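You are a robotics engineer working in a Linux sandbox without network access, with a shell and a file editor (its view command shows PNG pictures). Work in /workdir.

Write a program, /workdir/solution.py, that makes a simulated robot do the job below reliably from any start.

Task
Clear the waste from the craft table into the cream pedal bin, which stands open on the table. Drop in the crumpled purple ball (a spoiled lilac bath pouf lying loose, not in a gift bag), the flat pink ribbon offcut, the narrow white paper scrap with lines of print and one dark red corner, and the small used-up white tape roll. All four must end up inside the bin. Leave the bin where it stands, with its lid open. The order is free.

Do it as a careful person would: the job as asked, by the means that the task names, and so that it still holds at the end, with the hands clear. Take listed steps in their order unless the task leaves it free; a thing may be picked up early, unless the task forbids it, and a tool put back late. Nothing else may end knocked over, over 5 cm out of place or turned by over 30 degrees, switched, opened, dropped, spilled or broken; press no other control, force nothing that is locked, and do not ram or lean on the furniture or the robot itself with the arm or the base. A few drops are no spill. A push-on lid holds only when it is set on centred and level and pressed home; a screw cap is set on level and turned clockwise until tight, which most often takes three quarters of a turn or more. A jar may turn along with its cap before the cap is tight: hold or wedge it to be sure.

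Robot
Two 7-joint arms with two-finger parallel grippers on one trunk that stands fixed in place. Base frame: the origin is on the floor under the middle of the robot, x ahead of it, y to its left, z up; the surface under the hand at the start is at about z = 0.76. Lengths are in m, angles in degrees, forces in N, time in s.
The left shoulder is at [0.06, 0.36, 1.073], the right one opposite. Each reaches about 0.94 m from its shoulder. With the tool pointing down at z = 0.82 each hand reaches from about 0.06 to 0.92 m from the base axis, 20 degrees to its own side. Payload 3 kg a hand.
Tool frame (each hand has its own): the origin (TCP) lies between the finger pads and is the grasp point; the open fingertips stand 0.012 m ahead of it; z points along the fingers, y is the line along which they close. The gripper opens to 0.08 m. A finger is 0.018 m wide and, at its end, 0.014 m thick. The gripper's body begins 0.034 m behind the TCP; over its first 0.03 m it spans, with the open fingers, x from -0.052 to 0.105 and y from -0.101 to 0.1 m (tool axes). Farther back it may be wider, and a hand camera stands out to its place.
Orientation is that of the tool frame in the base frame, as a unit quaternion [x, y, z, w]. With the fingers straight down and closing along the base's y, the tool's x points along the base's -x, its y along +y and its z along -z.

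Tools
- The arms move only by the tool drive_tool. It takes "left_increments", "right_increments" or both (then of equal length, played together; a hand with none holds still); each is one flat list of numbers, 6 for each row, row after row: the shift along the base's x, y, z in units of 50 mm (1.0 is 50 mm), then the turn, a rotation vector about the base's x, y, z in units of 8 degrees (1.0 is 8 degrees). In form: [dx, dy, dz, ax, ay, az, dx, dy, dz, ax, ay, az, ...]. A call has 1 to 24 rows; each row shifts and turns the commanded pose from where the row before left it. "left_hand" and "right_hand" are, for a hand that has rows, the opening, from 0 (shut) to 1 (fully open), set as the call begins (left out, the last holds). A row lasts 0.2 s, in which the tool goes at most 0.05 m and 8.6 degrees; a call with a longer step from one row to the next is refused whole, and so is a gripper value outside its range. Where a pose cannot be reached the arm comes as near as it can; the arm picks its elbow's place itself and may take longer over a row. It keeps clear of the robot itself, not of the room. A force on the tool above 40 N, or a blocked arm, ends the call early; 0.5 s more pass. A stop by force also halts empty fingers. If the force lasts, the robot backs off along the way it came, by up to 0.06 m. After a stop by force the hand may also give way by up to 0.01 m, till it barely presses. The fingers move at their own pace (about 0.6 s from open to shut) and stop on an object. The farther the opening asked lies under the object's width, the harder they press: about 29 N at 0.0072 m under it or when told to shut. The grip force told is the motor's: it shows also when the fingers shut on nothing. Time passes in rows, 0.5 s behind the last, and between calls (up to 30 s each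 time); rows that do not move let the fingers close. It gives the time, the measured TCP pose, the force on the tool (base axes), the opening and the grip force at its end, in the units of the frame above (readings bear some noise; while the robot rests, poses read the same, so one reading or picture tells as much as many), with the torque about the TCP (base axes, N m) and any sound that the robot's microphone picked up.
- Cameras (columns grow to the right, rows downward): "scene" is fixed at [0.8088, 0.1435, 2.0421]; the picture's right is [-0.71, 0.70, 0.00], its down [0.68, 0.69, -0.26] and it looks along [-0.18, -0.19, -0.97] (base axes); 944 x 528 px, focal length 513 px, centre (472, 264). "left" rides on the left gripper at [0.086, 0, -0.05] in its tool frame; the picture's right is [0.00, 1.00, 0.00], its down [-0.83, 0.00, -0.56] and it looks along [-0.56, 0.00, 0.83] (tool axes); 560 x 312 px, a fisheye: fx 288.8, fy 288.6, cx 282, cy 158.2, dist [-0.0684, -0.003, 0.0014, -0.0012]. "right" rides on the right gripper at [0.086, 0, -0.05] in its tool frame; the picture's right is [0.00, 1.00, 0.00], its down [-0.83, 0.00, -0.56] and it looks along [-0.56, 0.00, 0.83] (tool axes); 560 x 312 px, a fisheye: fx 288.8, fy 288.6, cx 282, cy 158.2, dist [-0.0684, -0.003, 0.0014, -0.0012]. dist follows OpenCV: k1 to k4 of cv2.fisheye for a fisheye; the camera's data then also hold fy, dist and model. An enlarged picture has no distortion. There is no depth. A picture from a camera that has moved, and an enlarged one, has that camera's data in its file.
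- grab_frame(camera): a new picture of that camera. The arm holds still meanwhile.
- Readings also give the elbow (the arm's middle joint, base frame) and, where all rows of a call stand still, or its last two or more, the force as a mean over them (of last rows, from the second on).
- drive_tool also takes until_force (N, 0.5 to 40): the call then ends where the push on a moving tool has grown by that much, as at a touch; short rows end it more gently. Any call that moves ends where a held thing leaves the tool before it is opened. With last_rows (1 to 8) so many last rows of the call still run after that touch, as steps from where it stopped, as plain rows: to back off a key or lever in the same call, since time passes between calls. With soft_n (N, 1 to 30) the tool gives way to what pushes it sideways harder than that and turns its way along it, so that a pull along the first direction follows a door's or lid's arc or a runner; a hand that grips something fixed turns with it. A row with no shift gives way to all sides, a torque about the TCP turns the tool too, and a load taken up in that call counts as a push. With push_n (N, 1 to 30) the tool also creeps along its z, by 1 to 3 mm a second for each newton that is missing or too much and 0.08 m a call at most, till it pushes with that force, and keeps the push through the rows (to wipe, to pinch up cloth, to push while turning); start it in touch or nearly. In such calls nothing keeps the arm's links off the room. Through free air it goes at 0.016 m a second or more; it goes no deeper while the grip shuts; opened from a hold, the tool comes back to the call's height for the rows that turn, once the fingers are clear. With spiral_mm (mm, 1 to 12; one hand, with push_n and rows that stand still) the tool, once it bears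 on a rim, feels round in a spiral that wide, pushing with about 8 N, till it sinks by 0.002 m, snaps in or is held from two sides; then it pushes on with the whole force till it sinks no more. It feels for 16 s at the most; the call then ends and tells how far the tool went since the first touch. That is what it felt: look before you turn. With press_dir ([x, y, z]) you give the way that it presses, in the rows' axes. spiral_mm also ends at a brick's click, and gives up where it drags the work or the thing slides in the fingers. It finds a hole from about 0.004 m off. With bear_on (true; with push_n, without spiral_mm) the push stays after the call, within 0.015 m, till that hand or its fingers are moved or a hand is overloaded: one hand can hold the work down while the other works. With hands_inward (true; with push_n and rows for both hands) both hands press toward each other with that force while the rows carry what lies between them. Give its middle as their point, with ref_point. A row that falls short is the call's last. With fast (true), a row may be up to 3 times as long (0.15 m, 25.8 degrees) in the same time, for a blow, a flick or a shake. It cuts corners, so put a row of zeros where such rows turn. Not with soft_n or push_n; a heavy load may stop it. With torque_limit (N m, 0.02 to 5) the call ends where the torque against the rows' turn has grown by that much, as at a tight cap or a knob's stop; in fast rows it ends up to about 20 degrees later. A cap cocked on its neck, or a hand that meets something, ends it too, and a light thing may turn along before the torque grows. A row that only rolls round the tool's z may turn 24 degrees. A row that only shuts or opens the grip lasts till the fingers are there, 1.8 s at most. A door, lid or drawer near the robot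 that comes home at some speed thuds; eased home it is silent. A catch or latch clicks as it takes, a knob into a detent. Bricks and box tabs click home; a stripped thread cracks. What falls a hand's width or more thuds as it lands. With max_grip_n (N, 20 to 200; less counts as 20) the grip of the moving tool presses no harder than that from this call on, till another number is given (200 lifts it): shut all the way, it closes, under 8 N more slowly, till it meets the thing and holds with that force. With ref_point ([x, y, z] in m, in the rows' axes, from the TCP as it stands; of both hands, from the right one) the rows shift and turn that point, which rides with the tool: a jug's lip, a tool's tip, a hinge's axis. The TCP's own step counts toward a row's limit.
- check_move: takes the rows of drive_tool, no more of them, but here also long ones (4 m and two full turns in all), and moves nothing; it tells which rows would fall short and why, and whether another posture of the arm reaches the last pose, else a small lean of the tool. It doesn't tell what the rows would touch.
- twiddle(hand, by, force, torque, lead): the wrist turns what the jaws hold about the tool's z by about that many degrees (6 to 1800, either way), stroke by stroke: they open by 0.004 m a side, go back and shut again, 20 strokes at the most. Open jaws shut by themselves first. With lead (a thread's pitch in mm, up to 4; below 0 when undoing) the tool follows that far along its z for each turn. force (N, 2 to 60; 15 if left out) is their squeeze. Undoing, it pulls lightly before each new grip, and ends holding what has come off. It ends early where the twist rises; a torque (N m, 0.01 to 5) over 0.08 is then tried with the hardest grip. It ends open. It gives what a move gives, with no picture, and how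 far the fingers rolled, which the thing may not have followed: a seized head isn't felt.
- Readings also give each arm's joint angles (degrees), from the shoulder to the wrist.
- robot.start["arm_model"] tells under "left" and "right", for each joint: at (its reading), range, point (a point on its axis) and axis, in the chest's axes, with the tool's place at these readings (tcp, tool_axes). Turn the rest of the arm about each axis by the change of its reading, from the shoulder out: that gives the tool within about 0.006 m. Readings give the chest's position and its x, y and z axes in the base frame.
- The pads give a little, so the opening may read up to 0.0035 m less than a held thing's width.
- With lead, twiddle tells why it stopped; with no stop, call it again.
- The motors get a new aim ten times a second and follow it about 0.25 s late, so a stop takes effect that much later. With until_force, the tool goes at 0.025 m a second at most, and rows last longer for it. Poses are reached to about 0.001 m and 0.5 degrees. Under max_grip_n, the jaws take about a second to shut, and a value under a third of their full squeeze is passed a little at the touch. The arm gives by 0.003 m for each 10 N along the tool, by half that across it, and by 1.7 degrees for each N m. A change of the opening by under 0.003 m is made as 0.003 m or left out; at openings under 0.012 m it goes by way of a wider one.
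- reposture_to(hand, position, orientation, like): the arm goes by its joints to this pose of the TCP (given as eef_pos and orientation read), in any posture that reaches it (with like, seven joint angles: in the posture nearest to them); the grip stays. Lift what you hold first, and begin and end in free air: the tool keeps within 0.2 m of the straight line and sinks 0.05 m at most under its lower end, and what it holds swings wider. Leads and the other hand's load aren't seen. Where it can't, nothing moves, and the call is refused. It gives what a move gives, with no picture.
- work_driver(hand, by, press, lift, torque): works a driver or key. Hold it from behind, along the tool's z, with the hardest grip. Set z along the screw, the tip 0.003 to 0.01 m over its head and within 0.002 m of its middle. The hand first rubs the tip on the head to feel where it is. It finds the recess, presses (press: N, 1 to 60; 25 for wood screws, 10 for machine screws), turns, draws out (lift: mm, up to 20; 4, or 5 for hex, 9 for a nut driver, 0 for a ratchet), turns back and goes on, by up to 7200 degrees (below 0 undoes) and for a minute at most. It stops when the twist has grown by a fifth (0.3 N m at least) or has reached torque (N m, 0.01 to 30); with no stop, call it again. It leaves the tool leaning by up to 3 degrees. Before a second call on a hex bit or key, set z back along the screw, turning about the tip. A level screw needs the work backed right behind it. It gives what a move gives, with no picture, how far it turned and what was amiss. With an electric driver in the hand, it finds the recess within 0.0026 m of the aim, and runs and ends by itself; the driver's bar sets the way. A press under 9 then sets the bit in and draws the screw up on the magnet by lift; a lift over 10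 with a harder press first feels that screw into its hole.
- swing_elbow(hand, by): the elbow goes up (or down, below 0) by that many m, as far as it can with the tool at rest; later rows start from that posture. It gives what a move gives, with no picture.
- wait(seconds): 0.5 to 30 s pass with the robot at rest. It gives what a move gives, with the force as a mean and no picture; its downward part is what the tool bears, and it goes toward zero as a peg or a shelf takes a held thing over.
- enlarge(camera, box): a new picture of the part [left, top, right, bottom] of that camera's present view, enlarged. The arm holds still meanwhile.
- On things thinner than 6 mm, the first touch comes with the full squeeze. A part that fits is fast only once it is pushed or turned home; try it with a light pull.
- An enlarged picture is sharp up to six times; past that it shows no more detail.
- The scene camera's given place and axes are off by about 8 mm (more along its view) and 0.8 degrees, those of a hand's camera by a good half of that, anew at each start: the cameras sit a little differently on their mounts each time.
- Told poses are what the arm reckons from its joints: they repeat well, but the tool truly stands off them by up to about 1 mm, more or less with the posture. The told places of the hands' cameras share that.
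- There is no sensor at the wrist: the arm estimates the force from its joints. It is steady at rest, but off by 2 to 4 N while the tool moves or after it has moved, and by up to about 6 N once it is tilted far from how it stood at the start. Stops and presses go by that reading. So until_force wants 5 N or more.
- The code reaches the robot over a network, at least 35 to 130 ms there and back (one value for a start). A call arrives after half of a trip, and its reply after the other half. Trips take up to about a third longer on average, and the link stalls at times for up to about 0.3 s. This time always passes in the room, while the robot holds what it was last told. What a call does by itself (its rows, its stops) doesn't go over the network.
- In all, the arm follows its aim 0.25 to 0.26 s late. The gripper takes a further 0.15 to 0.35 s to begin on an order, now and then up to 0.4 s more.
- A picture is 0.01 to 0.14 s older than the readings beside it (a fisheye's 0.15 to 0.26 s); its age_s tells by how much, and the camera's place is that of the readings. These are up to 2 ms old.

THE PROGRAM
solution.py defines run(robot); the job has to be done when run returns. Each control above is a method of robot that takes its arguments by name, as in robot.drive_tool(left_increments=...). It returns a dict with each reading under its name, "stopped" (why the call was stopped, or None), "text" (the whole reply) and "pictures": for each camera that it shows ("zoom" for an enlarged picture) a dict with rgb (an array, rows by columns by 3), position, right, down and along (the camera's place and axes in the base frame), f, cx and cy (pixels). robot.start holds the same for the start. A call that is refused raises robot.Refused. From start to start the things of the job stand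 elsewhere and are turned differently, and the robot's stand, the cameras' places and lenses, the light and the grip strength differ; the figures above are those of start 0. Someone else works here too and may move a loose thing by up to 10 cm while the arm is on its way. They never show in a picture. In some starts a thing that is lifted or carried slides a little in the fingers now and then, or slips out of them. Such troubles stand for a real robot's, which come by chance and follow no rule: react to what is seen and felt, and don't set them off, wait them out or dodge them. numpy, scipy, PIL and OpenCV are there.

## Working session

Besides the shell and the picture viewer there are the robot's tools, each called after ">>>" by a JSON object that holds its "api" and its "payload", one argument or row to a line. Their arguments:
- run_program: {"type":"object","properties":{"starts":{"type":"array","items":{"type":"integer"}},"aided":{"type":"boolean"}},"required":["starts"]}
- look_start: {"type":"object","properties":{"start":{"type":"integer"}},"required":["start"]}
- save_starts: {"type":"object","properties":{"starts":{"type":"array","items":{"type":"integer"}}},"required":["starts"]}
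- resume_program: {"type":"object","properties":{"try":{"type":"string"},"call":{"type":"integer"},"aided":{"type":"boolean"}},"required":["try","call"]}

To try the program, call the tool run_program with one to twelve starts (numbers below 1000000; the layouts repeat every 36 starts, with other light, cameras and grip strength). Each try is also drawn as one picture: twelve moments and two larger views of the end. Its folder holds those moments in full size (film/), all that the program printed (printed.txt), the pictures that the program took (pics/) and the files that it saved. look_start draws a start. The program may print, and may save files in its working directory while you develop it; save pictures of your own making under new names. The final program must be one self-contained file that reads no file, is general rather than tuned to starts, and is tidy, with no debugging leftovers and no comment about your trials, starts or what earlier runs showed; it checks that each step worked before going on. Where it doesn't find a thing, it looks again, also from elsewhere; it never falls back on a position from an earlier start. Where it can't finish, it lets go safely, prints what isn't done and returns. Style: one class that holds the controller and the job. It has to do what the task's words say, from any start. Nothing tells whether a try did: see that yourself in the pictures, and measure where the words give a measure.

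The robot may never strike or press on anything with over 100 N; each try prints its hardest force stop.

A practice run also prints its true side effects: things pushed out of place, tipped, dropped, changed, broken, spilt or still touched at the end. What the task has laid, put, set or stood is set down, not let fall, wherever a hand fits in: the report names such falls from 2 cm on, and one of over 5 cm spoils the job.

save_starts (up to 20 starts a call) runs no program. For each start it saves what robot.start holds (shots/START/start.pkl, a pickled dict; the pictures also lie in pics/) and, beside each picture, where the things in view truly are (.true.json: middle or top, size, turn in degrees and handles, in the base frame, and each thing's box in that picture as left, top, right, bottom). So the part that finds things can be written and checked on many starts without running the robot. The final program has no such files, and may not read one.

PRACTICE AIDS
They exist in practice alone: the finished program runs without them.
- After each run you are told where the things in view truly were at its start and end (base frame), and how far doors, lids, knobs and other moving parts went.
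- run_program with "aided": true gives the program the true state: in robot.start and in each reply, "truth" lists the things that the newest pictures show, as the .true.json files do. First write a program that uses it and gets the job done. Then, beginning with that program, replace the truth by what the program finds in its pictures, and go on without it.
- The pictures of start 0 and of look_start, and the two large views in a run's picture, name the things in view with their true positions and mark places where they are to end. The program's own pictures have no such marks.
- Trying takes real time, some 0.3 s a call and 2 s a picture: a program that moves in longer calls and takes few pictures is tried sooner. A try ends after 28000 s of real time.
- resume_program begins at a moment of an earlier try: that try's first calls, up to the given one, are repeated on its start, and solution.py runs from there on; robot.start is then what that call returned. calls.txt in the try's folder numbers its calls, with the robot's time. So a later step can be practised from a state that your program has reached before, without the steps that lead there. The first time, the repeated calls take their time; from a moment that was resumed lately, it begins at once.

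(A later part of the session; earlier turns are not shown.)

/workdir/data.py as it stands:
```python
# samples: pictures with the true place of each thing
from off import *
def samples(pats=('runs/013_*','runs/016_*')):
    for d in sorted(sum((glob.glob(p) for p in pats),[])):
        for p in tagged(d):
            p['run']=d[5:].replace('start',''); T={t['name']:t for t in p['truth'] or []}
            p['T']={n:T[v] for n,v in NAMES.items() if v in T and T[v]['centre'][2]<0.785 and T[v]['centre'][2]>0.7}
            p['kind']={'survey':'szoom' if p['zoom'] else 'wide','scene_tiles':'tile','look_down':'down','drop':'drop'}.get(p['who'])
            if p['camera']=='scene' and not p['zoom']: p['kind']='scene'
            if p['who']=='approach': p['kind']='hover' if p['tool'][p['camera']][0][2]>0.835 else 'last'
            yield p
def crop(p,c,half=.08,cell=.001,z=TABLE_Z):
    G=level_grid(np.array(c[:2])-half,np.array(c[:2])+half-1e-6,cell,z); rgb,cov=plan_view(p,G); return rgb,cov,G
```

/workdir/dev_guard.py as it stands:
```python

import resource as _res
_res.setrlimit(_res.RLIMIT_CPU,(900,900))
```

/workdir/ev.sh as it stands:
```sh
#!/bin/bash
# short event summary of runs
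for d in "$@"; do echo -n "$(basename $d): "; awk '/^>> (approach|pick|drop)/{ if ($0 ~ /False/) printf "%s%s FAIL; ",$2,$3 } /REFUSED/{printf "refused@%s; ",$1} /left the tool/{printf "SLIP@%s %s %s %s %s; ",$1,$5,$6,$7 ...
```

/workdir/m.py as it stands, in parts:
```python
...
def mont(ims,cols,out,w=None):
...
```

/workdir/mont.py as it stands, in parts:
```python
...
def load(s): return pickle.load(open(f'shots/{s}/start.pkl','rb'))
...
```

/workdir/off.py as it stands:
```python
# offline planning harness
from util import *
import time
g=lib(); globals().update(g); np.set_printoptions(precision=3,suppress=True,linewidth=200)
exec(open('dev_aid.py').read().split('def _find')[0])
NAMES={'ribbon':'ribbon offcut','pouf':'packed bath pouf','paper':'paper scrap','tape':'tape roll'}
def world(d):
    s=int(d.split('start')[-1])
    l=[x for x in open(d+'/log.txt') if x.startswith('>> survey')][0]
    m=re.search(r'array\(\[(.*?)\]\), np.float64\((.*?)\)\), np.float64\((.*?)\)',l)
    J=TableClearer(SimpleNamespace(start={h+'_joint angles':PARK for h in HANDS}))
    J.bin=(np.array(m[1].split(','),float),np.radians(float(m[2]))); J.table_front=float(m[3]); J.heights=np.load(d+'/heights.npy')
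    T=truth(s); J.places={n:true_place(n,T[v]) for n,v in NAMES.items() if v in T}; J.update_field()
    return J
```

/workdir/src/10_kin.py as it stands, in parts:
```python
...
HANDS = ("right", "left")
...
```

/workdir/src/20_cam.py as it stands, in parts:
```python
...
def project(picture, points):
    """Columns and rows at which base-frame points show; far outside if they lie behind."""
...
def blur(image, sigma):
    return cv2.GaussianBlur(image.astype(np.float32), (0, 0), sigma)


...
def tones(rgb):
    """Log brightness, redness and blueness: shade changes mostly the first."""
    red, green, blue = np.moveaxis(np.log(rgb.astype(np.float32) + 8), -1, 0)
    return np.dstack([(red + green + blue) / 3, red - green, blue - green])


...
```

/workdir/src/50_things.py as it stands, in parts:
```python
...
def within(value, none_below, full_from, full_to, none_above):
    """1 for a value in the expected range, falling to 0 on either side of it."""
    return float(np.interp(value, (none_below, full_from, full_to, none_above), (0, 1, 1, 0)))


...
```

```bash
cd /workdir && cat > t17.py <<'E'
from data import *
import pickle,sys
R=pickle.load(open('v/cands.pkl','rb'))
RG={'ribbon':dict(area=(1.0,2.0,4.4,5.0),L=(.045,.07,.105,.12),W=(.025,.04,.06,.085),solid=(.55,.8,1,2),light=(-.55,-.33,-.02,.1),red=(.04,.07,.18,.22),blue=(-.09,-.066,-.007,.01),alone=(.5,.85,1,2),rough=(-1,0,.013,.022),whole=(.7,1,1,2),con=(0,.03,1,2)),
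'pouf':dict(area=(2.8,3.8,6.2,7.5),L=(.075,.089,.115,.13),W=(.05,.06,.08,.09),solid=(.8,.93,1,2),light=(-.45,-.25,.16,.3),red=(-.02,.005,.07,.2),blue=(-.02,.04,.08,.12),alone=(.25,.6,1,2),whole=(.7,1,1,2),con=(0,.045,1,2),leaf=(-40,40,500,900)),
'paper':dict(L=(.009,.013,.023,.028),W=(.006,.009,.016,.02),solid=(.75,.85,1,2),red=(.12,.17,.42,.55),fit=(.3,1.0,2,3),step=(0,.03,.13,.25)),
'tape':dict(inner=(.6,.95,1,2),outer=(-1,.6,1,2),depth=(.15,.4,1.3,2),far=(-.35,-.19,.2,.5),alone=(.4,.8,1,2),red=(-.17,-.08,.01,.06),blue=(-.09,-.04,.04,.08))}
def sc(n,c): return np.prod([within(c.f[k],*r) for k,r in RG[n].items()])
if __name__=='__main__':
  for name in RG:
    print('=====',name)
    for kinds in (('tile',),('szoom',),('down',),('hover','last')):
        T=[];F=[]
        for r in R:
            if r['name']!=name or r['kind'] not in kinds: continue
            tag=r['run']+':'+r['file'].split('/')[-1][:3]
            tr=[c for c in r['C'] if r['true'] and np.linalg.norm(c.centre-r['true'].centre)<.04]
            if tr and r['vis']>(.99 if kinds[0] in('tile','szoom') else .3): T.append((max(sc(name,c) for c in tr),tag))
            F+=[(sc(name,c),tag,c.centre.round(2),c) for c in r['C'] if not any(c is t for t in tr) and sc(name,c)>0]
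        T.sort(); F.sort(key=lambda f:-f[0])
        print(kinds,len(T),'low true',[(round(float(s),2),t) for s,t in T[:4]],'| false',len(F),[(round(float(f[0]),2),f[1],f[2].tolist()) for f in F[:5]])
E
timeout 500 python t17.py
```

```text
===== ribbon
('tile',) 27 low true [(0.62, '016_25:063'), (0.66, '013_17:043'), (0.68, '016_17:063'), (0.69, '013_1:141')] | false 58 [(0.07, '016_27:235', [0.58, -0.16]), (0.06, '016_27:064', [0.58, -0.16]), (0.04, '016_14:233', [0.65, -0.55]), (0.03, '016_14:058', [0.66, -0.55]), (0.03, '013_14:162', [0.66, -0.55])]
('szoom',) 65 low true [(0.27, '016_31:018'), (0.28, '013_0:014'), (0.32, '013_31:010'), (0.4, '013_29:033')] | false 120 [(0.56, '013_14:009', [0.59, -0.58]), (0.51, '016_25:038', [0.85, 0.15]), (0.49, '013_0:024', [0.88, 0.18]), (0.49, '016_14:016', [0.59, -0.58]), (0.46, '013_14:009', [0.59, -0.58])]
('down',) 25 low true [(0.5, '013_29:052'), (0.57, '013_33:049'), (0.67, '013_1:146'), (0.68, '013_1:120')] | false 0 []
('hover', 'last') 51 low true [(0.54, '016_1:103'), (0.56, '013_24:052'), (0.58, '016_27:083'), (0.74, '016_1:093')] | false 1 [(0.19, '016_27:083', [0.56, 0.08])]
===== pouf
('tile',) 25 low true [(0.65, '016_25:194'), (0.68, '016_25:195'), (1.0, '013_0:040'), (1.0, '013_14:037')] | false 81 [(0.12, '013_2:138', [0.87, 0.15]), (0.1, '013_31:183', [0.97, 0.9]), (0.1, '013_2:038', [0.87, 0.15]), (0.09, '013_2:036', [0.81, 0.55]), (0.07, '013_2:137', [0.81, 0.55])]
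('szoom',) 67 low true [(0.31, '013_24:015'), (0.38, '016_27:018'), (0.38, '013_24:018'), (0.44, '016_27:051')] | false 282 [(0.53, '013_2:025', [0.83, 0.52]), (0.53, '013_2:024', [0.83, 0.52]), (0.47, '013_2:024', [0.83, 0.52]), (0.4, '013_2:025', [0.83, 0.52]), (0.34, '013_0:024', [1.02, 0.52])]
('down',) 24 low true [(1.0, '013_0:070'), (1.0, '013_10:065'), (1.0, '013_14:072'), (1.0, '013_17:073')] | false 0 []
('hover', 'last') 44 low true [(0.04, '013_24:077'), (0.33, '013_24:081'), (0.83, '016_25:208'), (0.95, '016_25:112')] | false 0 []
===== paper
('tile',) 49 low true [(0.25, '013_31:186'), (0.26, '013_31:180'), (0.53, '013_14:156'), (0.54, '013_14:155')] | false 128 [(0.34, '013_18:040', [0.63, -1.0]), (0.33, '013_0:039', [0.9, -0.59]), (0.3, '016_34:062', [0.88, 1.07]), (0.22, '016_27:236', [0.8, -0.11]), (0.21, '013_24:039', [0.53, -0.94])]
('szoom',) 60 low true [(0.33, '013_31:010'), (0.49, '013_33:010'), (0.5, '016_31:018'), (0.51, '013_1:010')] | false 350 [(0.66, '013_2:028', [1.09, -0.91]), (0.58, '013_18:018', [0.9, -0.97]), (0.48, '013_2:032', [0.49, -0.92]), (0.43, '016_14:027', [1.02, -0.57]), (0.41, '013_1:033', [0.73, -0.23])]
('down',) 30 low true [(1.0, '013_0:092'), (1.0, '013_10:091'), (1.0, '013_10:147'), (1.0, '013_10:159')] | false 3 [(0.34, '013_14:145', [0.88, -0.57]), (0.08, '013_14:134', [0.92, -0.57]), (0.08, '013_24:095', [0.85, -0.57])]
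('hover', 'last') 37 low true [(0.5, '016_27:165'), (0.55, '013_24:099'), (0.57, '016_27:168'), (0.62, '016_17:162')] | false 11 [(0.11, '016_27:165', [0.82, -0.03]), (0.08, '013_1:159', [0.72, -0.14]), (0.03, '013_2:097', [0.72, -0.43]), (0.01, '013_0:100', [0.84, -0.47]), (0.0, '013_24:103', [1.02, -0.49])]
===== tape
('tile',) 27 low true [(1.0, '013_0:043'), (1.0, '013_10:040'), (1.0, '013_14:042'), (1.0, '013_17:040')] | false 189 [(0.14, '013_14:156', [0.67, -0.18]), (0.12, '016_31:265', [0.95, -0.03]), (0.12, '013_31:042', [0.95, -0.03]), (0.11, '013_31:181', [0.95, -0.03]), (0.11, '013_31:187', [0.95, -0.03])]
('szoom',) 52 low true [(0.3, '016_25:038'), (0.3, '013_0:024'), (0.47, '016_14:038'), (0.52, '013_0:034')] | false 612 [(0.26, '016_31:024', [0.8, -0.49]), (0.23, '013_31:014', [0.8, -0.49]), (0.2, '013_18:018', [0.25, -0.91]), (0.16, '013_18:028', [0.71, -0.77]), (0.15, '013_2:024', [0.77, -0.31])]
('down',) 22 low true [(1.0, '013_0:116'), (1.0, '013_10:095'), (1.0, '013_17:112'), (1.0, '013_18:114')] | false 3 [(0.11, '016_14:204', [0.67, 0.14]), (0.04, '013_10:095', [0.41, 0.39]), (0.02, '016_10:200', [0.41, 0.39])]
('hover', 'last') 56 low true [(0.01, '016_14:217'), (0.02, '013_14:111'), (0.08, '016_14:213'), (0.09, '013_0:121')] | false 126 [(0.21, '013_2:119', [0.8, 0.45]), (0.2, '016_34:198', [0.49, 0.68]), (0.19, '013_33:133', [0.64, 0.61]), (0.18, '013_10:101', [0.49, 0.63]), (0.17, '016_10:208', [0.5, 0.64])]
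```

```bash
cd /workdir && ./ev.sh runs/013_* runs/016_*; grep -h '>> survey' runs/013_*/log.txt runs/016_*/log.txt | cut -c1-110; ls runs/016_start1 runs/016_start1/film
```

```text
013_start0: room0.010@78; room0.010@80; room0.010@86; cpu 21
013_start1: noroute; approach('ribbon', FAIL; noroute; approach('paper', FAIL; refused@94; noroute; approach('ribbon', FAIL; noroute; approach('paper', FAIL; noroute; approach('ribbon', FAIL; noroute; approach('paper', FAIL; cpu 54
013_start10: refused@43; refused@45; noroute; approach('ribbon', FAIL; refused@66; noroute; approach('paper', FAIL; noroute; approach('paper', FAIL; noroute; approach('paper', FAIL; cpu 42
013_start14: room0.011@81; noroute; approach('paper', FAIL; noroute; noroute; approach('paper', FAIL; noroute; approach('paper', FAIL; noroute; cpu 44
013_start17: refused@72; room0.009@86; noroute; approach('paper', FAIL; refused@119; room-0.029@122; approach('paper', FAIL; noroute; approach('paper', FAIL; noroute; cpu 38
013_start18: refused@108; cpu 21
013_start2: cpu 21
013_start24: refused@53; SLIP@107 [0.824 0.395 0.858] q; pick('tape', FAIL; cpu 25
013_start29: refused@40; refused@42; refused@97; cpu 22
013_start3: SLIP@68 [ 0.634 -0.255 1.058]; drop('pouf', FAIL; refused@105; nopose; approach('pouf', FAIL; nopose; approach('pouf', FAIL; cpu 27
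013_start31: noroute; approach('ribbon', FAIL; refused@56; noroute; approach('paper', FAIL; SLIP@86 [0.634 0.643 0.86 ]; pick('tape', FAIL; noroute; approach('paper', FAIL; room0.002@146; noroute; approach('paper', FAIL; noroute; noroute; cpu 53
013_start33: refused@39; cpu 24
016_start1: noroute; approach('ribbon', FAIL; SLIP@119 [ 0.452 -0.022 0.839]; pick('pouf', FAIL; room0.010@141; nopose; SLIP@169 [0.549 0.679 0.86 ]; pick('tape', FAIL; noroute; SLIP@251 [ 0.438 -0.09 0.994]; drop('pouf', FAIL; nopose; nopose; noroute; pick('pouf', FAIL; cpu 154
016_start10: nopose; nopose; room0.008@140; room0.009@142; room0.008@143; room0.008@144; nopose; cpu 45
016_start14: nopose; nopose; nopose; nopose; cpu 44
016_start17: nopose; cpu 51
016_start25: nopose; nopose; SLIP@99 [ 0.664 -0.24 1.136]; drop('pouf', FAIL; nopose; nopose; nopose; cpu 45
016_start27: nopose; cpu 46
016_start31: room0.009@97; nopose; nopose; cpu 62
016_start34: nopose; nopose; nopose; nopose; cpu 47
>> survey ((array([ 0.572, -0.019]), np.float64(188.0)), np.float64(0.43750000000000033), {'ribbon': namespace
>> survey ((array([0.378, 0.337]), np.float64(308.0)), np.float64(0.2500000000000001), {'ribbon': namespace(ce
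>> survey ((array([0.377, 0.233]), np.float64(248.99999999999997)), np.float64(0.24250000000000013), {'ribbon'
>> survey ((array([0.582, 0.008]), np.float64(220.0)), np.float64(0.45250000000000035), {'ribbon': namespace(c
>> survey ((array([0.386, 0.286]), np.float64(329.0)), np.float64(0.2500000000000001), {'ribbon': namespace(ce
>> survey ((array([ 0.356, -0.242]), np.float64(76.0)), np.float64(0.19000000000000009), {'ribbon': namespace(
>> survey ((array([0.431, 0.055]), np.float64(202.0)), np.float64(0.2500000000000001), {'ribbon': namespace(ce
>> survey ((array([0.574, 0.08 ]), np.float64(166.0)), np.float64(0.45250000000000035), {'ribbon': namespace(c
>> survey ((array([0.503, 0.264]), np.float64(69.0)), np.float64(0.3550000000000002), {'ribbon': namespace(cen
>> survey ((array([0.534, 0.001]), np.float64(94.0)), np.float64(0.33250000000000024), {'ribbon': namespace(ce
>> survey ((array([0.494, 0.267]), np.float64(279.0)), np.float64(0.40000000000000024), {'ribbon': namespace(c
>> survey ((array([0.47 , 0.196]), np.float64(62.0)), np.float64(0.29500000000000015), {'ribbon': namespace(ce
>> survey ((array([0.376, 0.338]), np.float64(308.0)), np.float64(0.2500000000000001), {'ribbon': namespace(ce
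>> survey ((array([0.376, 0.233]), np.float64(248.99999999999997)), np.float64(0.24250000000000013), {'ribbon'
>> survey ((array([0.582, 0.01 ]), np.float64(220.0)), np.float64(0.45250000000000035), {'ribbon': namespace(c
>> survey ((array([0.386, 0.284]), np.float64(330.0)), np.float64(0.2500000000000001), {'ribbon': namespace(ce
>> survey ((array([ 0.558, -0.024]), np.float64(179.0)), np.float64(0.40000000000000024), {'ribbon': namespace
>> survey ((array([0.515, 0.326]), np.float64(8.0)), np.float64(0.3400000000000002), {'ribbon': namespace(cent
>> survey ((array([0.494, 0.269]), np.float64(279.0)), np.float64(0.40000000000000024), {'ribbon': namespace(c
>> survey ((array([0.494, 0.13 ]), np.float64(61.0)), np.float64(0.34750000000000025), {'ribbon': namespace(ce
runs/016_start1:
calls.txt
film
film.png
heights.npy
log.txt
meta.json
pics
printed.txt
solution.py

runs/016_start1/film:
00_0s.png
01_22s.png
02_45s.png
03_68s.png
04_104s.png
05_132s.png
06_197s.png
07_248s.png
08_314s.png
09_392s.png
10_495s.png
11_591s.png
```

View /workdir/start0/pics/000_scene.png

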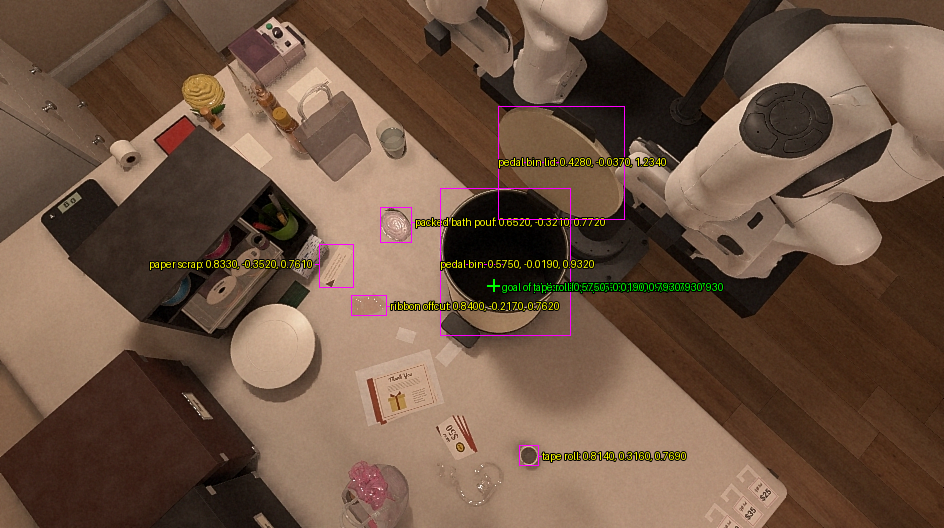

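```bash
cd /workdir && for r in 016_start1 016_start25 013_start3; do echo == $r; grep -n -B7 -A2 'left the tool' runs/$r/log.txt | cut -c1-215 | grep -v '>> plan' ; done; cat runs/016_start1/printed.txt | tail -5
```

```text
== 016_start1
159-114 drive l t191.4 [ 0.451 -0.022  0.858] q [ 73  22 -28 127  17  34 -57] dq  F [1.5 0.1 0.7] gap 0.0802 room 0.029 {'left_hand': 1.0}  
160-115 drive l t192.8 [ 0.452 -0.021  0.814] q [ 69  28 -23 126  22  30 -62] dq  F [1.2 1.  0.7] gap 0.0802 room 0.030   
161-116 grab_frame {'camera': 'left'} approach
162->> approach ('pouf', True)
163-117 drive l t197.0 [ 0.452 -0.021  0.772] q [ 67  34 -21 125  26  26 -64] dq  F [ 1.1 -0.1  0.9] gap 0.0802 room 0.040 {'until_force': 5} stopped in row 17 (left hand): the force on the tool changed by as much a
164-118 drive l t199.2 [ 0.452 -0.02   0.772] q [ 67  34 -21 125  26  26 -65] dq  F [ 1.7  0.9 -0.1] gap 0.0676 room 0.040 {'left_hand': 0.7625}  
165:119 drive l t200.6 [ 0.452 -0.022  0.839] q [ 71  24 -26 127  19  32 -60] dq  F [ 0.1 -0.3  0.2] gap 0.0578 room 0.028  stopped in row 4 (left hand): the held thing left the tool; the commanded pose is now the m
166-120 drive l t202.2 [ 0.452 -0.022  0.839] q [ 71  24 -26 127  19  32 -60] dq  F [ 0.4 -0.6  0.1] gap 0.0798 room 0.028 {'left_hand': 1.0}  
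167->> pick ('pouf', False)
--
238-164 drive l t284.8 [0.549 0.681 0.858] q [ -25   24   -8  120    5   37 -119] dq  F [1.4 0.5 0.2] gap 0.0802 room 0.054 {'left_hand': 1.0}  
239-165 drive l t286.2 [0.55  0.68  0.814] q [ -26   30   -7  119    7   31 -120] dq  F [ 1.4 -0.2  0.1] gap 0.0802 room 0.043   
240-166 grab_frame {'camera': 'left'} approach
241->> approach ('tape', True)
242-167 drive l t290.4 [0.548 0.68  0.772] q [ -27   35   -6  118    7   27 -120] dq  F [ 1.   0.8 -0.8] gap 0.0802 room 0.042 {'until_force': 5} stopped in row 17 (left hand): the force on the tool changed by as mu
243-168 drive l t292.8 [0.548 0.68  0.772] q [ -27   35   -6  118    7   27 -120] dq  F [ 1.1  0.9 -0.2] gap 0.0426 room 0.042 {'left_hand': 0.43750000000000006}  
244:169 drive l t294.6 [0.549 0.679 0.86 ] q [ -26   24   -7  120    5   36 -118] dq  F [-0.1  0.6 -0.1] gap 0.0327 room 0.053  stopped in row 5 (left hand): the held thing left the tool; the commanded pose is now t
245-170 drive l t296.6 [0.549 0.68  0.86 ] q [ -26   24   -7  120    5   36 -118] dq  F [ 0.1  0.8 -0.3] gap 0.0798 room 0.053 {'left_hand': 1.0}  
246->> pick ('tape', False)
--
358-246 grab_frame {'camera': 'left'} approach
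359->> approach ('pouf', True)
360-247 drive l t449.2 [ 0.448 -0.022  0.772] q [ 68  33 -20 126  26  26 -56] dq  F [ 0.8  1.  -0.3] gap 0.0802 room 0.042 {'until_force': 5} stopped in row 17 (left hand): the force on the tool changed by as much a
361-248 drive l t451.2 [ 0.448 -0.022  0.772] q [ 68  33 -20 126  26  25 -56] dq  F [ 0.9  1.1 -0.2] gap 0.0657 room 0.042 {'left_hand': 0.7625}  
362-249 drive l t452.8 [ 0.447 -0.022  0.86 ] q [ 72  21 -27 128  17  34 -49] dq  F [ 1.4 -0.6 -0.6] gap 0.0657 room 0.028   
363->> pick ('pouf', True)
364-250 repos l t453.9 [ 0.392 -0.051  0.849] q [ 71  22 -20 126  18  41 -58] dq [0 0 0 0 0 0 0] F [1.6 1.6 0.7] gap 0.0657 room 0.046   
365:251 repos l t455.4 [ 0.438 -0.09   0.994] q [ 64  12 -16 116  12  52 -35] dq [-2  2  3  3  0 -4 -5] F [ 0.6  0.3 -0.9] gap 0.0612 room 0.045  stopped (left hand): the held thing left the tool; the commanded pose
366-252 grab_frame {'camera': 'left'} drop
367-253 drive l t457.7 [ 0.437 -0.09   0.991] q [ 64  12 -16 116  12  52 -35] dq  F [0.7 0.8 0. ] gap 0.0802 room 0.045 {'left_hand': 1.0}  ['heard: thud, thud']
== 016_start25
120->> approach ('pouf', True)
121-94 drive r t119.9 [ 0.603 -0.371  0.773] q [ -2  31   0 127   0  22  88] dq  F [-0.9 -0.1  1.2] gap 0.0797 room 0.040 {'until_force': 5} stopped in row 17 (right hand): the force on the tool changed by as much a
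122-95 drive r t121.9 [ 0.603 -0.371  0.773] q [ -2  31   0 127   0  22  88] dq  F [-1.1 -0.2  0.5] gap 0.0677 room 0.040 {'right_hand': 0.7625}  
123-96 drive r t123.6 [ 0.602 -0.371  0.859] q [ -1  19   0 129   1  32  88] dq  F [-1.3 -1.  -1.3] gap 0.0677 room 0.072   
124->> pick ('pouf', True)
125-97 repos r t124.9 [ 0.594 -0.335  0.883] q [  0  20   1 119   7  55  76] dq [ 1  0 -1  0  0  0  0] F [-1.   0.7 -1.1] gap 0.0677 room 0.063   
126-98 repos r t126.3 [ 0.655 -0.278  1.032] q [ -3  16   6 103  17  70  60] dq [0 0 0 0 0 0 0] F [-0.4  0.5 -0.3] gap 0.0677 room 0.051   
127:99 repos r t127.6 [ 0.664 -0.24   1.136] q [-4 13  9 93 22 80 52] dq [ 2  1 -3  7 -4 -6  6] F [-2.3  0.7  1.6] gap 0.061 room 0.098  stopped (right hand): the held thing left the tool; the commanded pose is now 
128-100 grab_frame {'camera': 'right'} drop
129-101 drive r t129.9 [ 0.666 -0.242  1.131] q [-4 13  8 93 22 79 52] dq  F [-1.7  0.1 -0.3] gap 0.0798 room 0.099 {'right_hand': 1.0}  
== 013_start3
81-63 drive r t84.4 [ 0.552 -0.321  0.814] q [  8  19  -3 138   2  23 -86] dq  F [0.3 0.3 2.1] gap 0.0799 room 0.072   
82-64 grab_frame {'camera': 'right'} approach
83->> approach ('pouf', True)
84-65 drive r t88.5 [ 0.552 -0.321  0.772] q [  7  26  -2 137   2  17 -87] dq  F [ 1.  -0.5  1.4] gap 0.0799 room 0.054 {'until_force': 5} stopped in row 17 (right hand): the force on the tool changed by as much as 
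85-66 drive r t90.5 [ 0.552 -0.32   0.772] q [  7  26  -2 137   2  18 -87] dq  F [ 0.8 -0.3  1.3] gap 0.067 room 0.053 {'right_hand': 0.7625}  
86-67 drive r t92.1 [ 0.551 -0.321  0.859] q [  7  12  -2 139   0  29 -86] dq  F [ 0.7  1.2 -2.5] gap 0.067 room 0.074   
87->> pick ('pouf', True)
88:68 repos r t93.9 [ 0.634 -0.255  1.058] q [ 10   8   0 110  -2  63 -75] dq [ -2   3  -2  19   1 -23  -7] F [-1.1  0.   0.5] gap 0.0605 room 0.082  stopped (right hand): the held thing left the tool; the commanded
89-69 grab_frame {'camera': 'right'} drop
90-70 drive r t96.2 [ 0.635 -0.256  1.053] q [ 10   8   0 111  -2  63 -75] dq  F [-0.7  0.2 -0.4] gap 0.0796 room 0.082 {'right_hand': 1.0}  
Not done: ['pouf']
```

```bash
cd /workdir && cat > t18.py <<'E'
from t17 import *
rows=[]
idx={(r['file'],r['name']):r for r in R}
for p in samples():
    if p['kind'] not in('down','hover','last'): continue
    r=idx.get((p['file'],p['name']))
    if not r: continue
    tr=[c for c in r['C'] if np.linalg.norm(c.centre-r['true'].centre)<.04]
    if not tr: continue
    c=max(tr,key=lambda c:sc(p['name'],c)); A=Rotation.from_quat(p['tool'][p['camera']][1]).as_matrix()
    y=A[:2,1]/np.linalg.norm(A[:2,1]); x=np.array([y[1],-y[0]]); e=c.centre-r['true'].centre
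    da=(c.angle-r['true'].angle+90)%180-90
    rows.append(dict(run=p['run'],name=p['name'],kind=p['kind'],cam=p['camera'],ex=e@x*1e3,ey=e@y*1e3,da=da,file=p['file'],L=c.length,W=c.width))
pickle.dump(rows,open('v/err.pkl','wb'))
for n in RG:
    for k in('down','hover','last'):
        a=np.array([(r['ex'],r['ey'],r['da']) for r in rows if r['name']==n and r['kind']==k])
        print(n,k,len(a),'mean',a.mean(0).round(1),'sd',a.std(0).round(1),'maxdev',np.abs(a-a.mean(0)).max(0).round(1))
for run in sorted({r['run'] for r in rows}):
    print(run,' '.join('%s/%s(%.1f,%.1f)'%(r['name'][:2],r['cam'][0],r['ex'],r['ey']) for r in rows if r['run']==run and r['kind']=='last'))
E
timeout 500 python t18.py
```

```text
ribbon down 25 mean [-0.9 -1.2 -4.7] sd [3.9 4.3 0.8] maxdev [8.6 9.3 1.8]
ribbon hover 32 mean [-0.2 -0.6 -4.2] sd [3.7 2.9 6.6] maxdev [ 9.7  8.3 29.7]
ribbon last 19 mean [ 1.6 -0.3 -4.5] sd [4.7 2.6 1.8] maxdev [12.6  5.4  4.1]
pouf down 24 mean [-2.2 -0.5 -2.6] sd [4.1 3.8 1.5] maxdev [9.5 8.2 3.4]
pouf hover 22 mean [1.1 2.6 0.3] sd [4.  3.5 5.5] maxdev [ 9.8  7.7 12.4]
pouf last 22 mean [1.8 3.3 1.8] sd [4.6 3.9 8.6] maxdev [12.5  8.8 19.6]
paper down 30 mean [ 0.3  0.5 -1.4] sd [4.7 3.7 0.3] maxdev [9.3 7.8 1.4]
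paper hover 23 mean [-1.2 -0.3 -0.9] sd [4.6 3.5 1. ] maxdev [10.8  6.7  2.1]
paper last 14 mean [-0.7  0.8 -0.9] sd [7.9 4.6 1.8] maxdev [19.2  7.9  5.5]
tape down 22 mean [-0.9  0.   0. ] sd [2.9 4.2 0. ] maxdev [6.8 8.  0. ]
tape hover 30 mean [-1.4 -0.9  0. ] sd [3.8 2.5 0. ] maxdev [9.8 5.8 0. ]
tape last 26 mean [-0.1 -1.1  0. ] sd [6.3 2.7 0. ] maxdev [18.   5.1  0. ]
013_0 ri/r(14.2,-1.7) po/r(14.2,7.0) pa/r(18.5,7.3) ta/l(3.5,-0.6)
013_1 po/r(3.3,1.8) ta/l(-2.8,-0.3)
013_10 po/r(3.9,6.4) ta/l(-3.5,-1.3) ri/r(3.7,-3.1)
013_14 ri/r(7.0,1.6) po/r(9.3,8.4) ta/l(17.9,-4.9)
013_17 ri/r(4.8,-2.5) po/r(2.6,6.4) ta/l(-7.3,2.2)
013_18 ri/r(-1.7,-2.5) po/r(1.1,2.9) pa/r(-3.7,-1.1) ta/l(-6.4,0.2)
013_2 ri/r(-0.2,-2.6) po/r(0.2,3.4) pa/r(-5.4,-5.2) ta/l(-2.6,-3.7)
013_24 ri/r(-1.2,-2.3) po/r(-1.1,-3.5) pa/r(-1.6,-0.0) ta/l(3.5,-1.8) ta/l(3.7,-0.8)
013_29 ri/r(1.5,3.2) po/r(0.7,6.0) pa/r(-3.8,-1.3) ta/l(6.8,3.3)
013_3 ri/r(-3.0,-1.4) po/r(-3.8,3.6) ta/l(-4.9,-5.8)
013_31 po/r(1.4,6.3) ta/l(-2.5,-3.0) ta/l(-3.0,-2.6) ri/r(-2.3,2.4) ta/l(-1.3,-3.5)
013_33 ri/r(1.9,2.6) po/r(2.5,6.1) pa/l(-6.3,2.5) ta/l(-4.2,3.6)
016_1 po/l(-3.7,-5.4) pa/l(-4.3,-2.1) ta/l(-3.9,-0.7) ri/l(0.8,-1.7) po/l(-4.8,-2.3) ta/l(-4.9,-2.8) ta/l(-5.2,-1.0)
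016_10 ri/r(3.6,-3.0) po/r(5.0,6.6) pa/r(-1.5,1.8) ta/l(-2.1,-1.4)
016_14 ri/r(9.7,0.6) po/r(8.5,7.4) pa/r(11.9,8.7) ta/l(16.6,-5.2)
016_17 ri/l(-5.3,2.0) po/l(-5.6,-1.9) pa/l(-10.2,-2.7) ta/l(-7.3,2.2)
016_25 ri/r(3.0,3.2) po/r(1.8,1.1) pa/r(6.3,8.7) ta/l(3.0,4.0) po/r(1.9,1.5)
016_27 ri/l(-1.8,-3.5) po/l(1.7,2.3) pa/l(-0.7,-6.6) ta/l(-0.8,-3.5)
016_31 ri/l(-1.7,-2.4) po/l(1.3,0.8) pa/r(2.2,1.2) ta/l(-1.9,-2.0)
016_34 ri/r(-2.5,5.1) po/r(-1.2,8.6) pa/r(-10.7,0.6) ta/l(3.4,2.0) ta/l(4.0,-0.1)
```

```bash
cd /workdir && cat > t19.py <<'E'
from data import *
ims=[]
for d in ['runs/013_start0','runs/016_start14','runs/016_start27','runs/016_start17']:
    P=[p for p in samples((d,)) if p['kind']=='wide']
    for cam in HANDS:
        W=[p['rgb'] for p in P if p['camera']==cam]
        for im in (W[1],np.max(W,0)):
            ims.append(cv2.resize(im[222:,60:510,::-1],None,fx=2,fy=2,interpolation=cv2.INTER_CUBIC))
mont(ims,2,'v/a.png')
E
timeout 500 python t19.py
```

```text
(no output)
```

View /workdir/v/a.png

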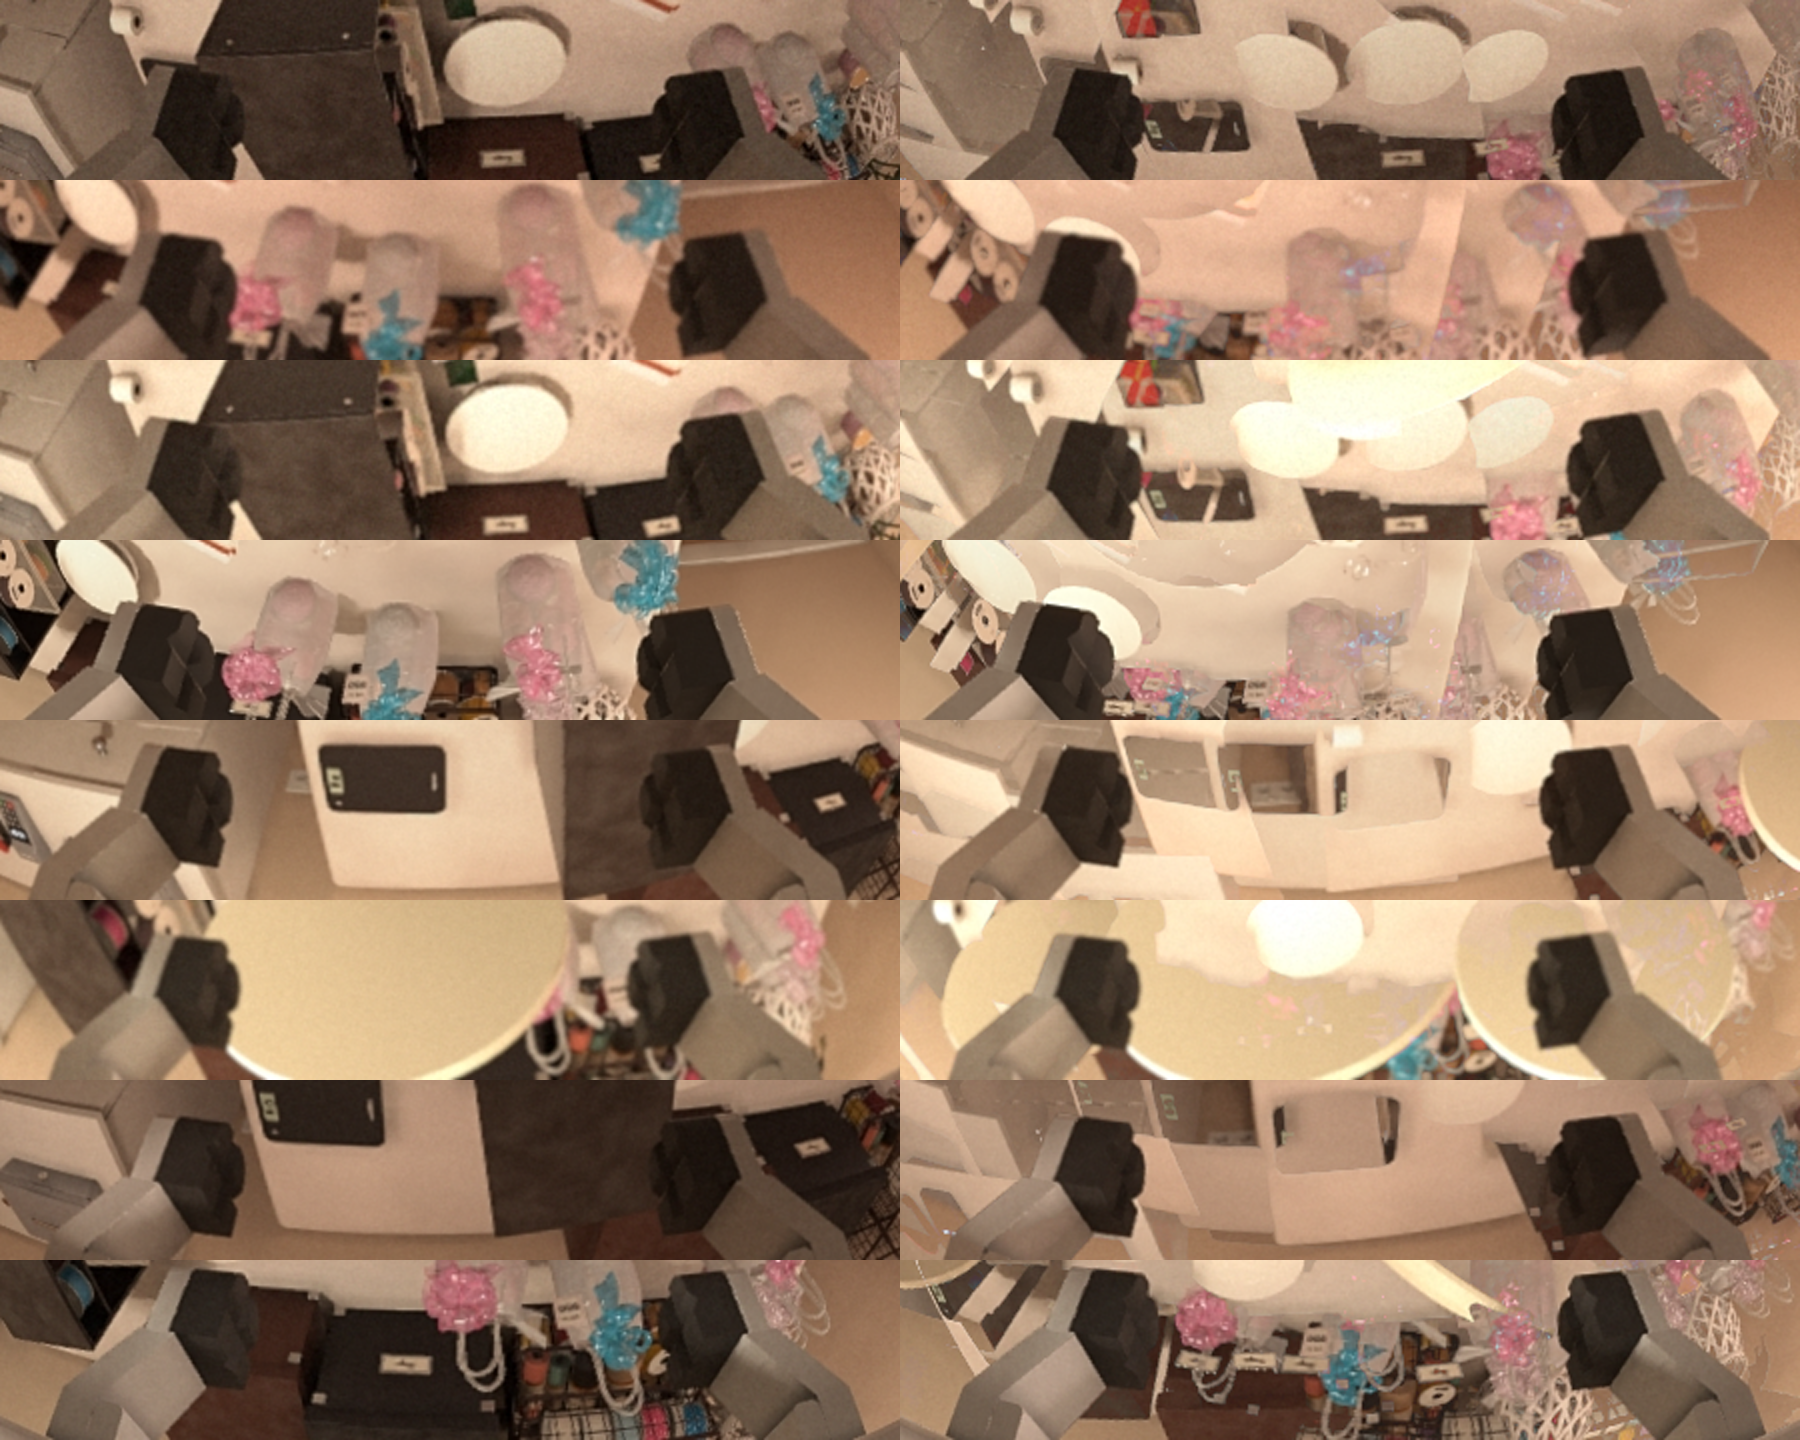

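```bash
cd /workdir && cat > t20.py <<'E'
from data import *
S=[]
for d in sorted(glob.glob('runs/013_*')+glob.glob('runs/016_*')):
    P=[p for p in samples((d,)) if p['kind']=='wide']; Z=[p for p in samples((d,)) if p['kind']=='szoom']
    for cam in HANDS:
        W=[p for p in P if p['camera']==cam]; p=W[1]
        pos,q,gap=p['tool'][cam]; A=Rotation.from_quat(q).as_matrix()
        c={k:p[k] for k in('f','fy','cx','cy','dist','model')}
        c['position']=(p['position']-pos)@A
        for k in('right','down','along'): c[k]=p[k]@A
        c['rgb']=np.max([w['rgb'] for w in W],0); c['run']=p['run']; c['cam']=cam; c['gap']=gap
        S.append(c)
        if len(S)<7: print(c['position'],c['along'],c['f'],c['cx'],c['cy'],gap)
print(Z[0]['along'],P[0]['along'],Z[0]['cx'],Z[0]['f'])
pickle.dump(S,open('v/pads.pkl','wb'))
PAD=np.array([(.009,.040,.012),(.009,.049,.012),(.009,.049,-.004),(.009,.041,-.012),(-.009,.04,-.01),(-.009,.04,.012)])
ims=[]
for c in S[:8]:
    im=cv2.resize(c['rgb'][...,::-1],None,fx=3,fy=3,interpolation=cv2.INTER_CUBIC)
    for s in(1,-1):
        u=np.stack(project(c,PAD*[1,s,1]),1)*3+1; cv2.polylines(im,[u.astype(np.int32)],True,(0,255,0),1)
    ims.append(np.hstack([im[660:,300:630],im[660:,1080:1410]]))
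mont(ims,2,'v/a.png')
E
timeout 500 python t20.py
```

```text
[ 0.086 -0.    -0.051] [-0.562  0.003  0.827] 288.8 282.0 158.2 0.0799
[ 0.086 -0.001 -0.05 ] [-0.562  0.001  0.827] 288.8 282.0 158.2 0.0799
[ 0.086  0.    -0.05 ] [-0.563 -0.001  0.827] 288.8 282.0 158.2 0.0802
[ 0.086 -0.    -0.05 ] [-0.562 -0.002  0.827] 288.8 282.0 158.2 0.0802
[ 0.086 -0.    -0.05 ] [-0.563 -0.002  0.827] 288.8 282.0 158.2 0.08
[ 0.086 -0.    -0.05 ] [-0.562 -0.003  0.827] 288.8 282.0 158.2 0.08
[ 0.456  0.107 -0.884] [ 0.456  0.107 -0.884] 523.1 297.8
```

View /workdir/v/a.png

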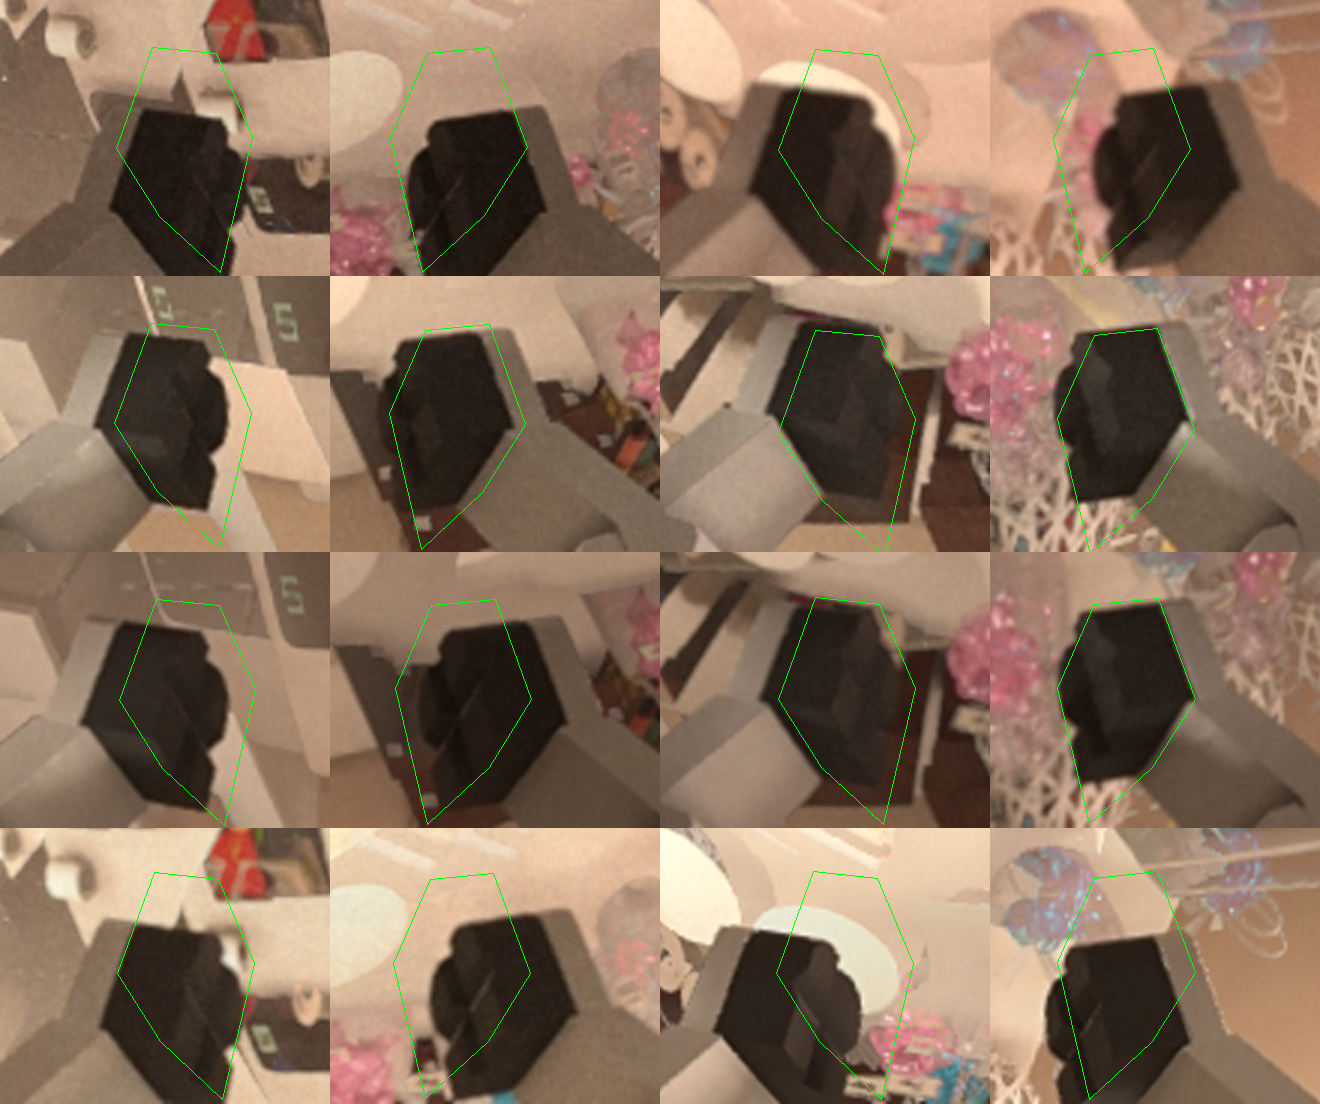

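```bash
cd /workdir && cat > t21.py <<'E'
from data import *
import dev_guard
S=pickle.load(open('v/pads.pkl','rb'))
PAD=np.array([(.009,.0415,.0098),(.009,.0505,.0098),(.009,.0505,-.0045),(0,.0455,-.0075),(-.009,.043,-.0065),(-.009,.0415,.005),(-.004,.0405,.0098)])
def outline(PAD):
    e=np.linspace(PAD,np.roll(PAD,-1,0),6,endpoint=False).reshape(-1,3); return e
def fit(c,light,PAD,shifts,widths):
    e=outline(PAD); m=PAD.mean(0); s=0
    for w in widths:
        v=[]
        for k in(1-w,1+w):
            pts=m+k*(e-m); pts=np.vstack([pts,pts*[1,-1,1]])
            v.append(cv2.remap(light,*project(c,pts[None]-shifts[:,None]),cv2.INTER_LINEAR,borderMode=cv2.BORDER_REPLICATE))
        s=s+np.tanh((v[1]-v[0])/.5).mean(1)
    return s/len(widths)
CUBE=np.mgrid[-4:5,-4:5,-4:5].reshape(3,-1).T
def shift_of(c,PAD):
    best=np.zeros(3)
    for step,w in((.003,.3),(.001,.15),(.0002,.06)):
        sh=best+step*CUBE; s=fit(c,c['light'],PAD,sh,(w,)); best=sh[s.argmax()]
    return best,s.max()
for c in S: c['light']=tones(blur(c['rgb'],.7))[...,0].copy()
if __name__=='__main__':
  for it in range(3):
    F=[shift_of(c,PAD) for c in S]; sh=np.array([f[0] for f in F]); print(sh.mean(0)*1e3,sh.std(0)*1e3,np.percentile([f[1] for f in F],[0,50,100]))
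    def cost(v):
        P=PAD.copy(); P[:,1:]+=v.reshape(-1,2)*1e-3
        return -np.mean([fit(c,c['light'],P,s[None],(.06,.12))[0] for c,s in zip(S[::2],sh[::2])])+.002*(v**2).sum()
    r=optimize.minimize(cost,np.zeros(14),method='Powell',options=dict(maxfev=500,xtol=.05)); PAD[:,1:]+=r.x.reshape(-1,2)*1e-3; print(r.fun,(PAD*1e3).round(1).tolist())
  F=[shift_of(c,PAD) for c in S]; sh={(c['run'],c['cam']):f[0] for c,f in zip(S,F)}
  pickle.dump((PAD,sh),open('v/padfit.pkl','wb'))
  ims=[]
  for k in np.argsort([f[1] for f in F])[:8]:
    c=S[k]; im=cv2.resize(c['rgb'][...,::-1],None,fx=3,fy=3,interpolation=cv2.INTER_CUBIC)
    for s in(1,-1):
        u=np.stack(project(c,PAD*[1,s,1]-F[k][0]),1)*3+1; cv2.polylines(im,[u.astype(np.int32)],True,(0,255,0),1)
    ims.append(np.hstack([im[660:,300:630],im[660:,1080:1410]]))
  mont(ims,2,'v/a.png',1000)
E
timeout 550 python t21.py
```

```text
[ 1.16   0.335 -0.695] [2.835 2.68  4.355] [0.525 0.605 0.701]
-0.8364267517815377 [[9.0, 40.5, 10.5], [9.0, 50.6, 10.0], [9.0, 50.7, -4.2], [0.0, 46.0, -8.6], [-9.0, 41.6, -5.4], [-9.0, 41.7, 5.1], [-4.0, 39.7, 10.2]]
[ 1.17   0.27  -0.655] [2.746 2.682 4.366] [0.67  0.81  0.904]
-0.8687505057327942 [[9.0, 40.3, 10.5], [9.0, 50.7, 10.1], [9.0, 50.7, -4.1], [0.0, 46.0, -8.8], [-9.0, 41.4, -5.2], [-9.0, 41.7, 5.5], [-4.0, 39.7, 10.1]]
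[ 1.185  0.26  -0.66 ] [2.741 2.677 4.335] [0.674 0.817 0.908]
-0.8704264312142872 [[9.0, 40.3, 10.5], [9.0, 50.7, 10.1], [9.0, 50.7, -4.1], [0.0, 46.0, -8.9], [-9.0, 41.4, -5.2], [-9.0, 41.7, 5.9], [-4.0, 39.7, 10.1]]
```

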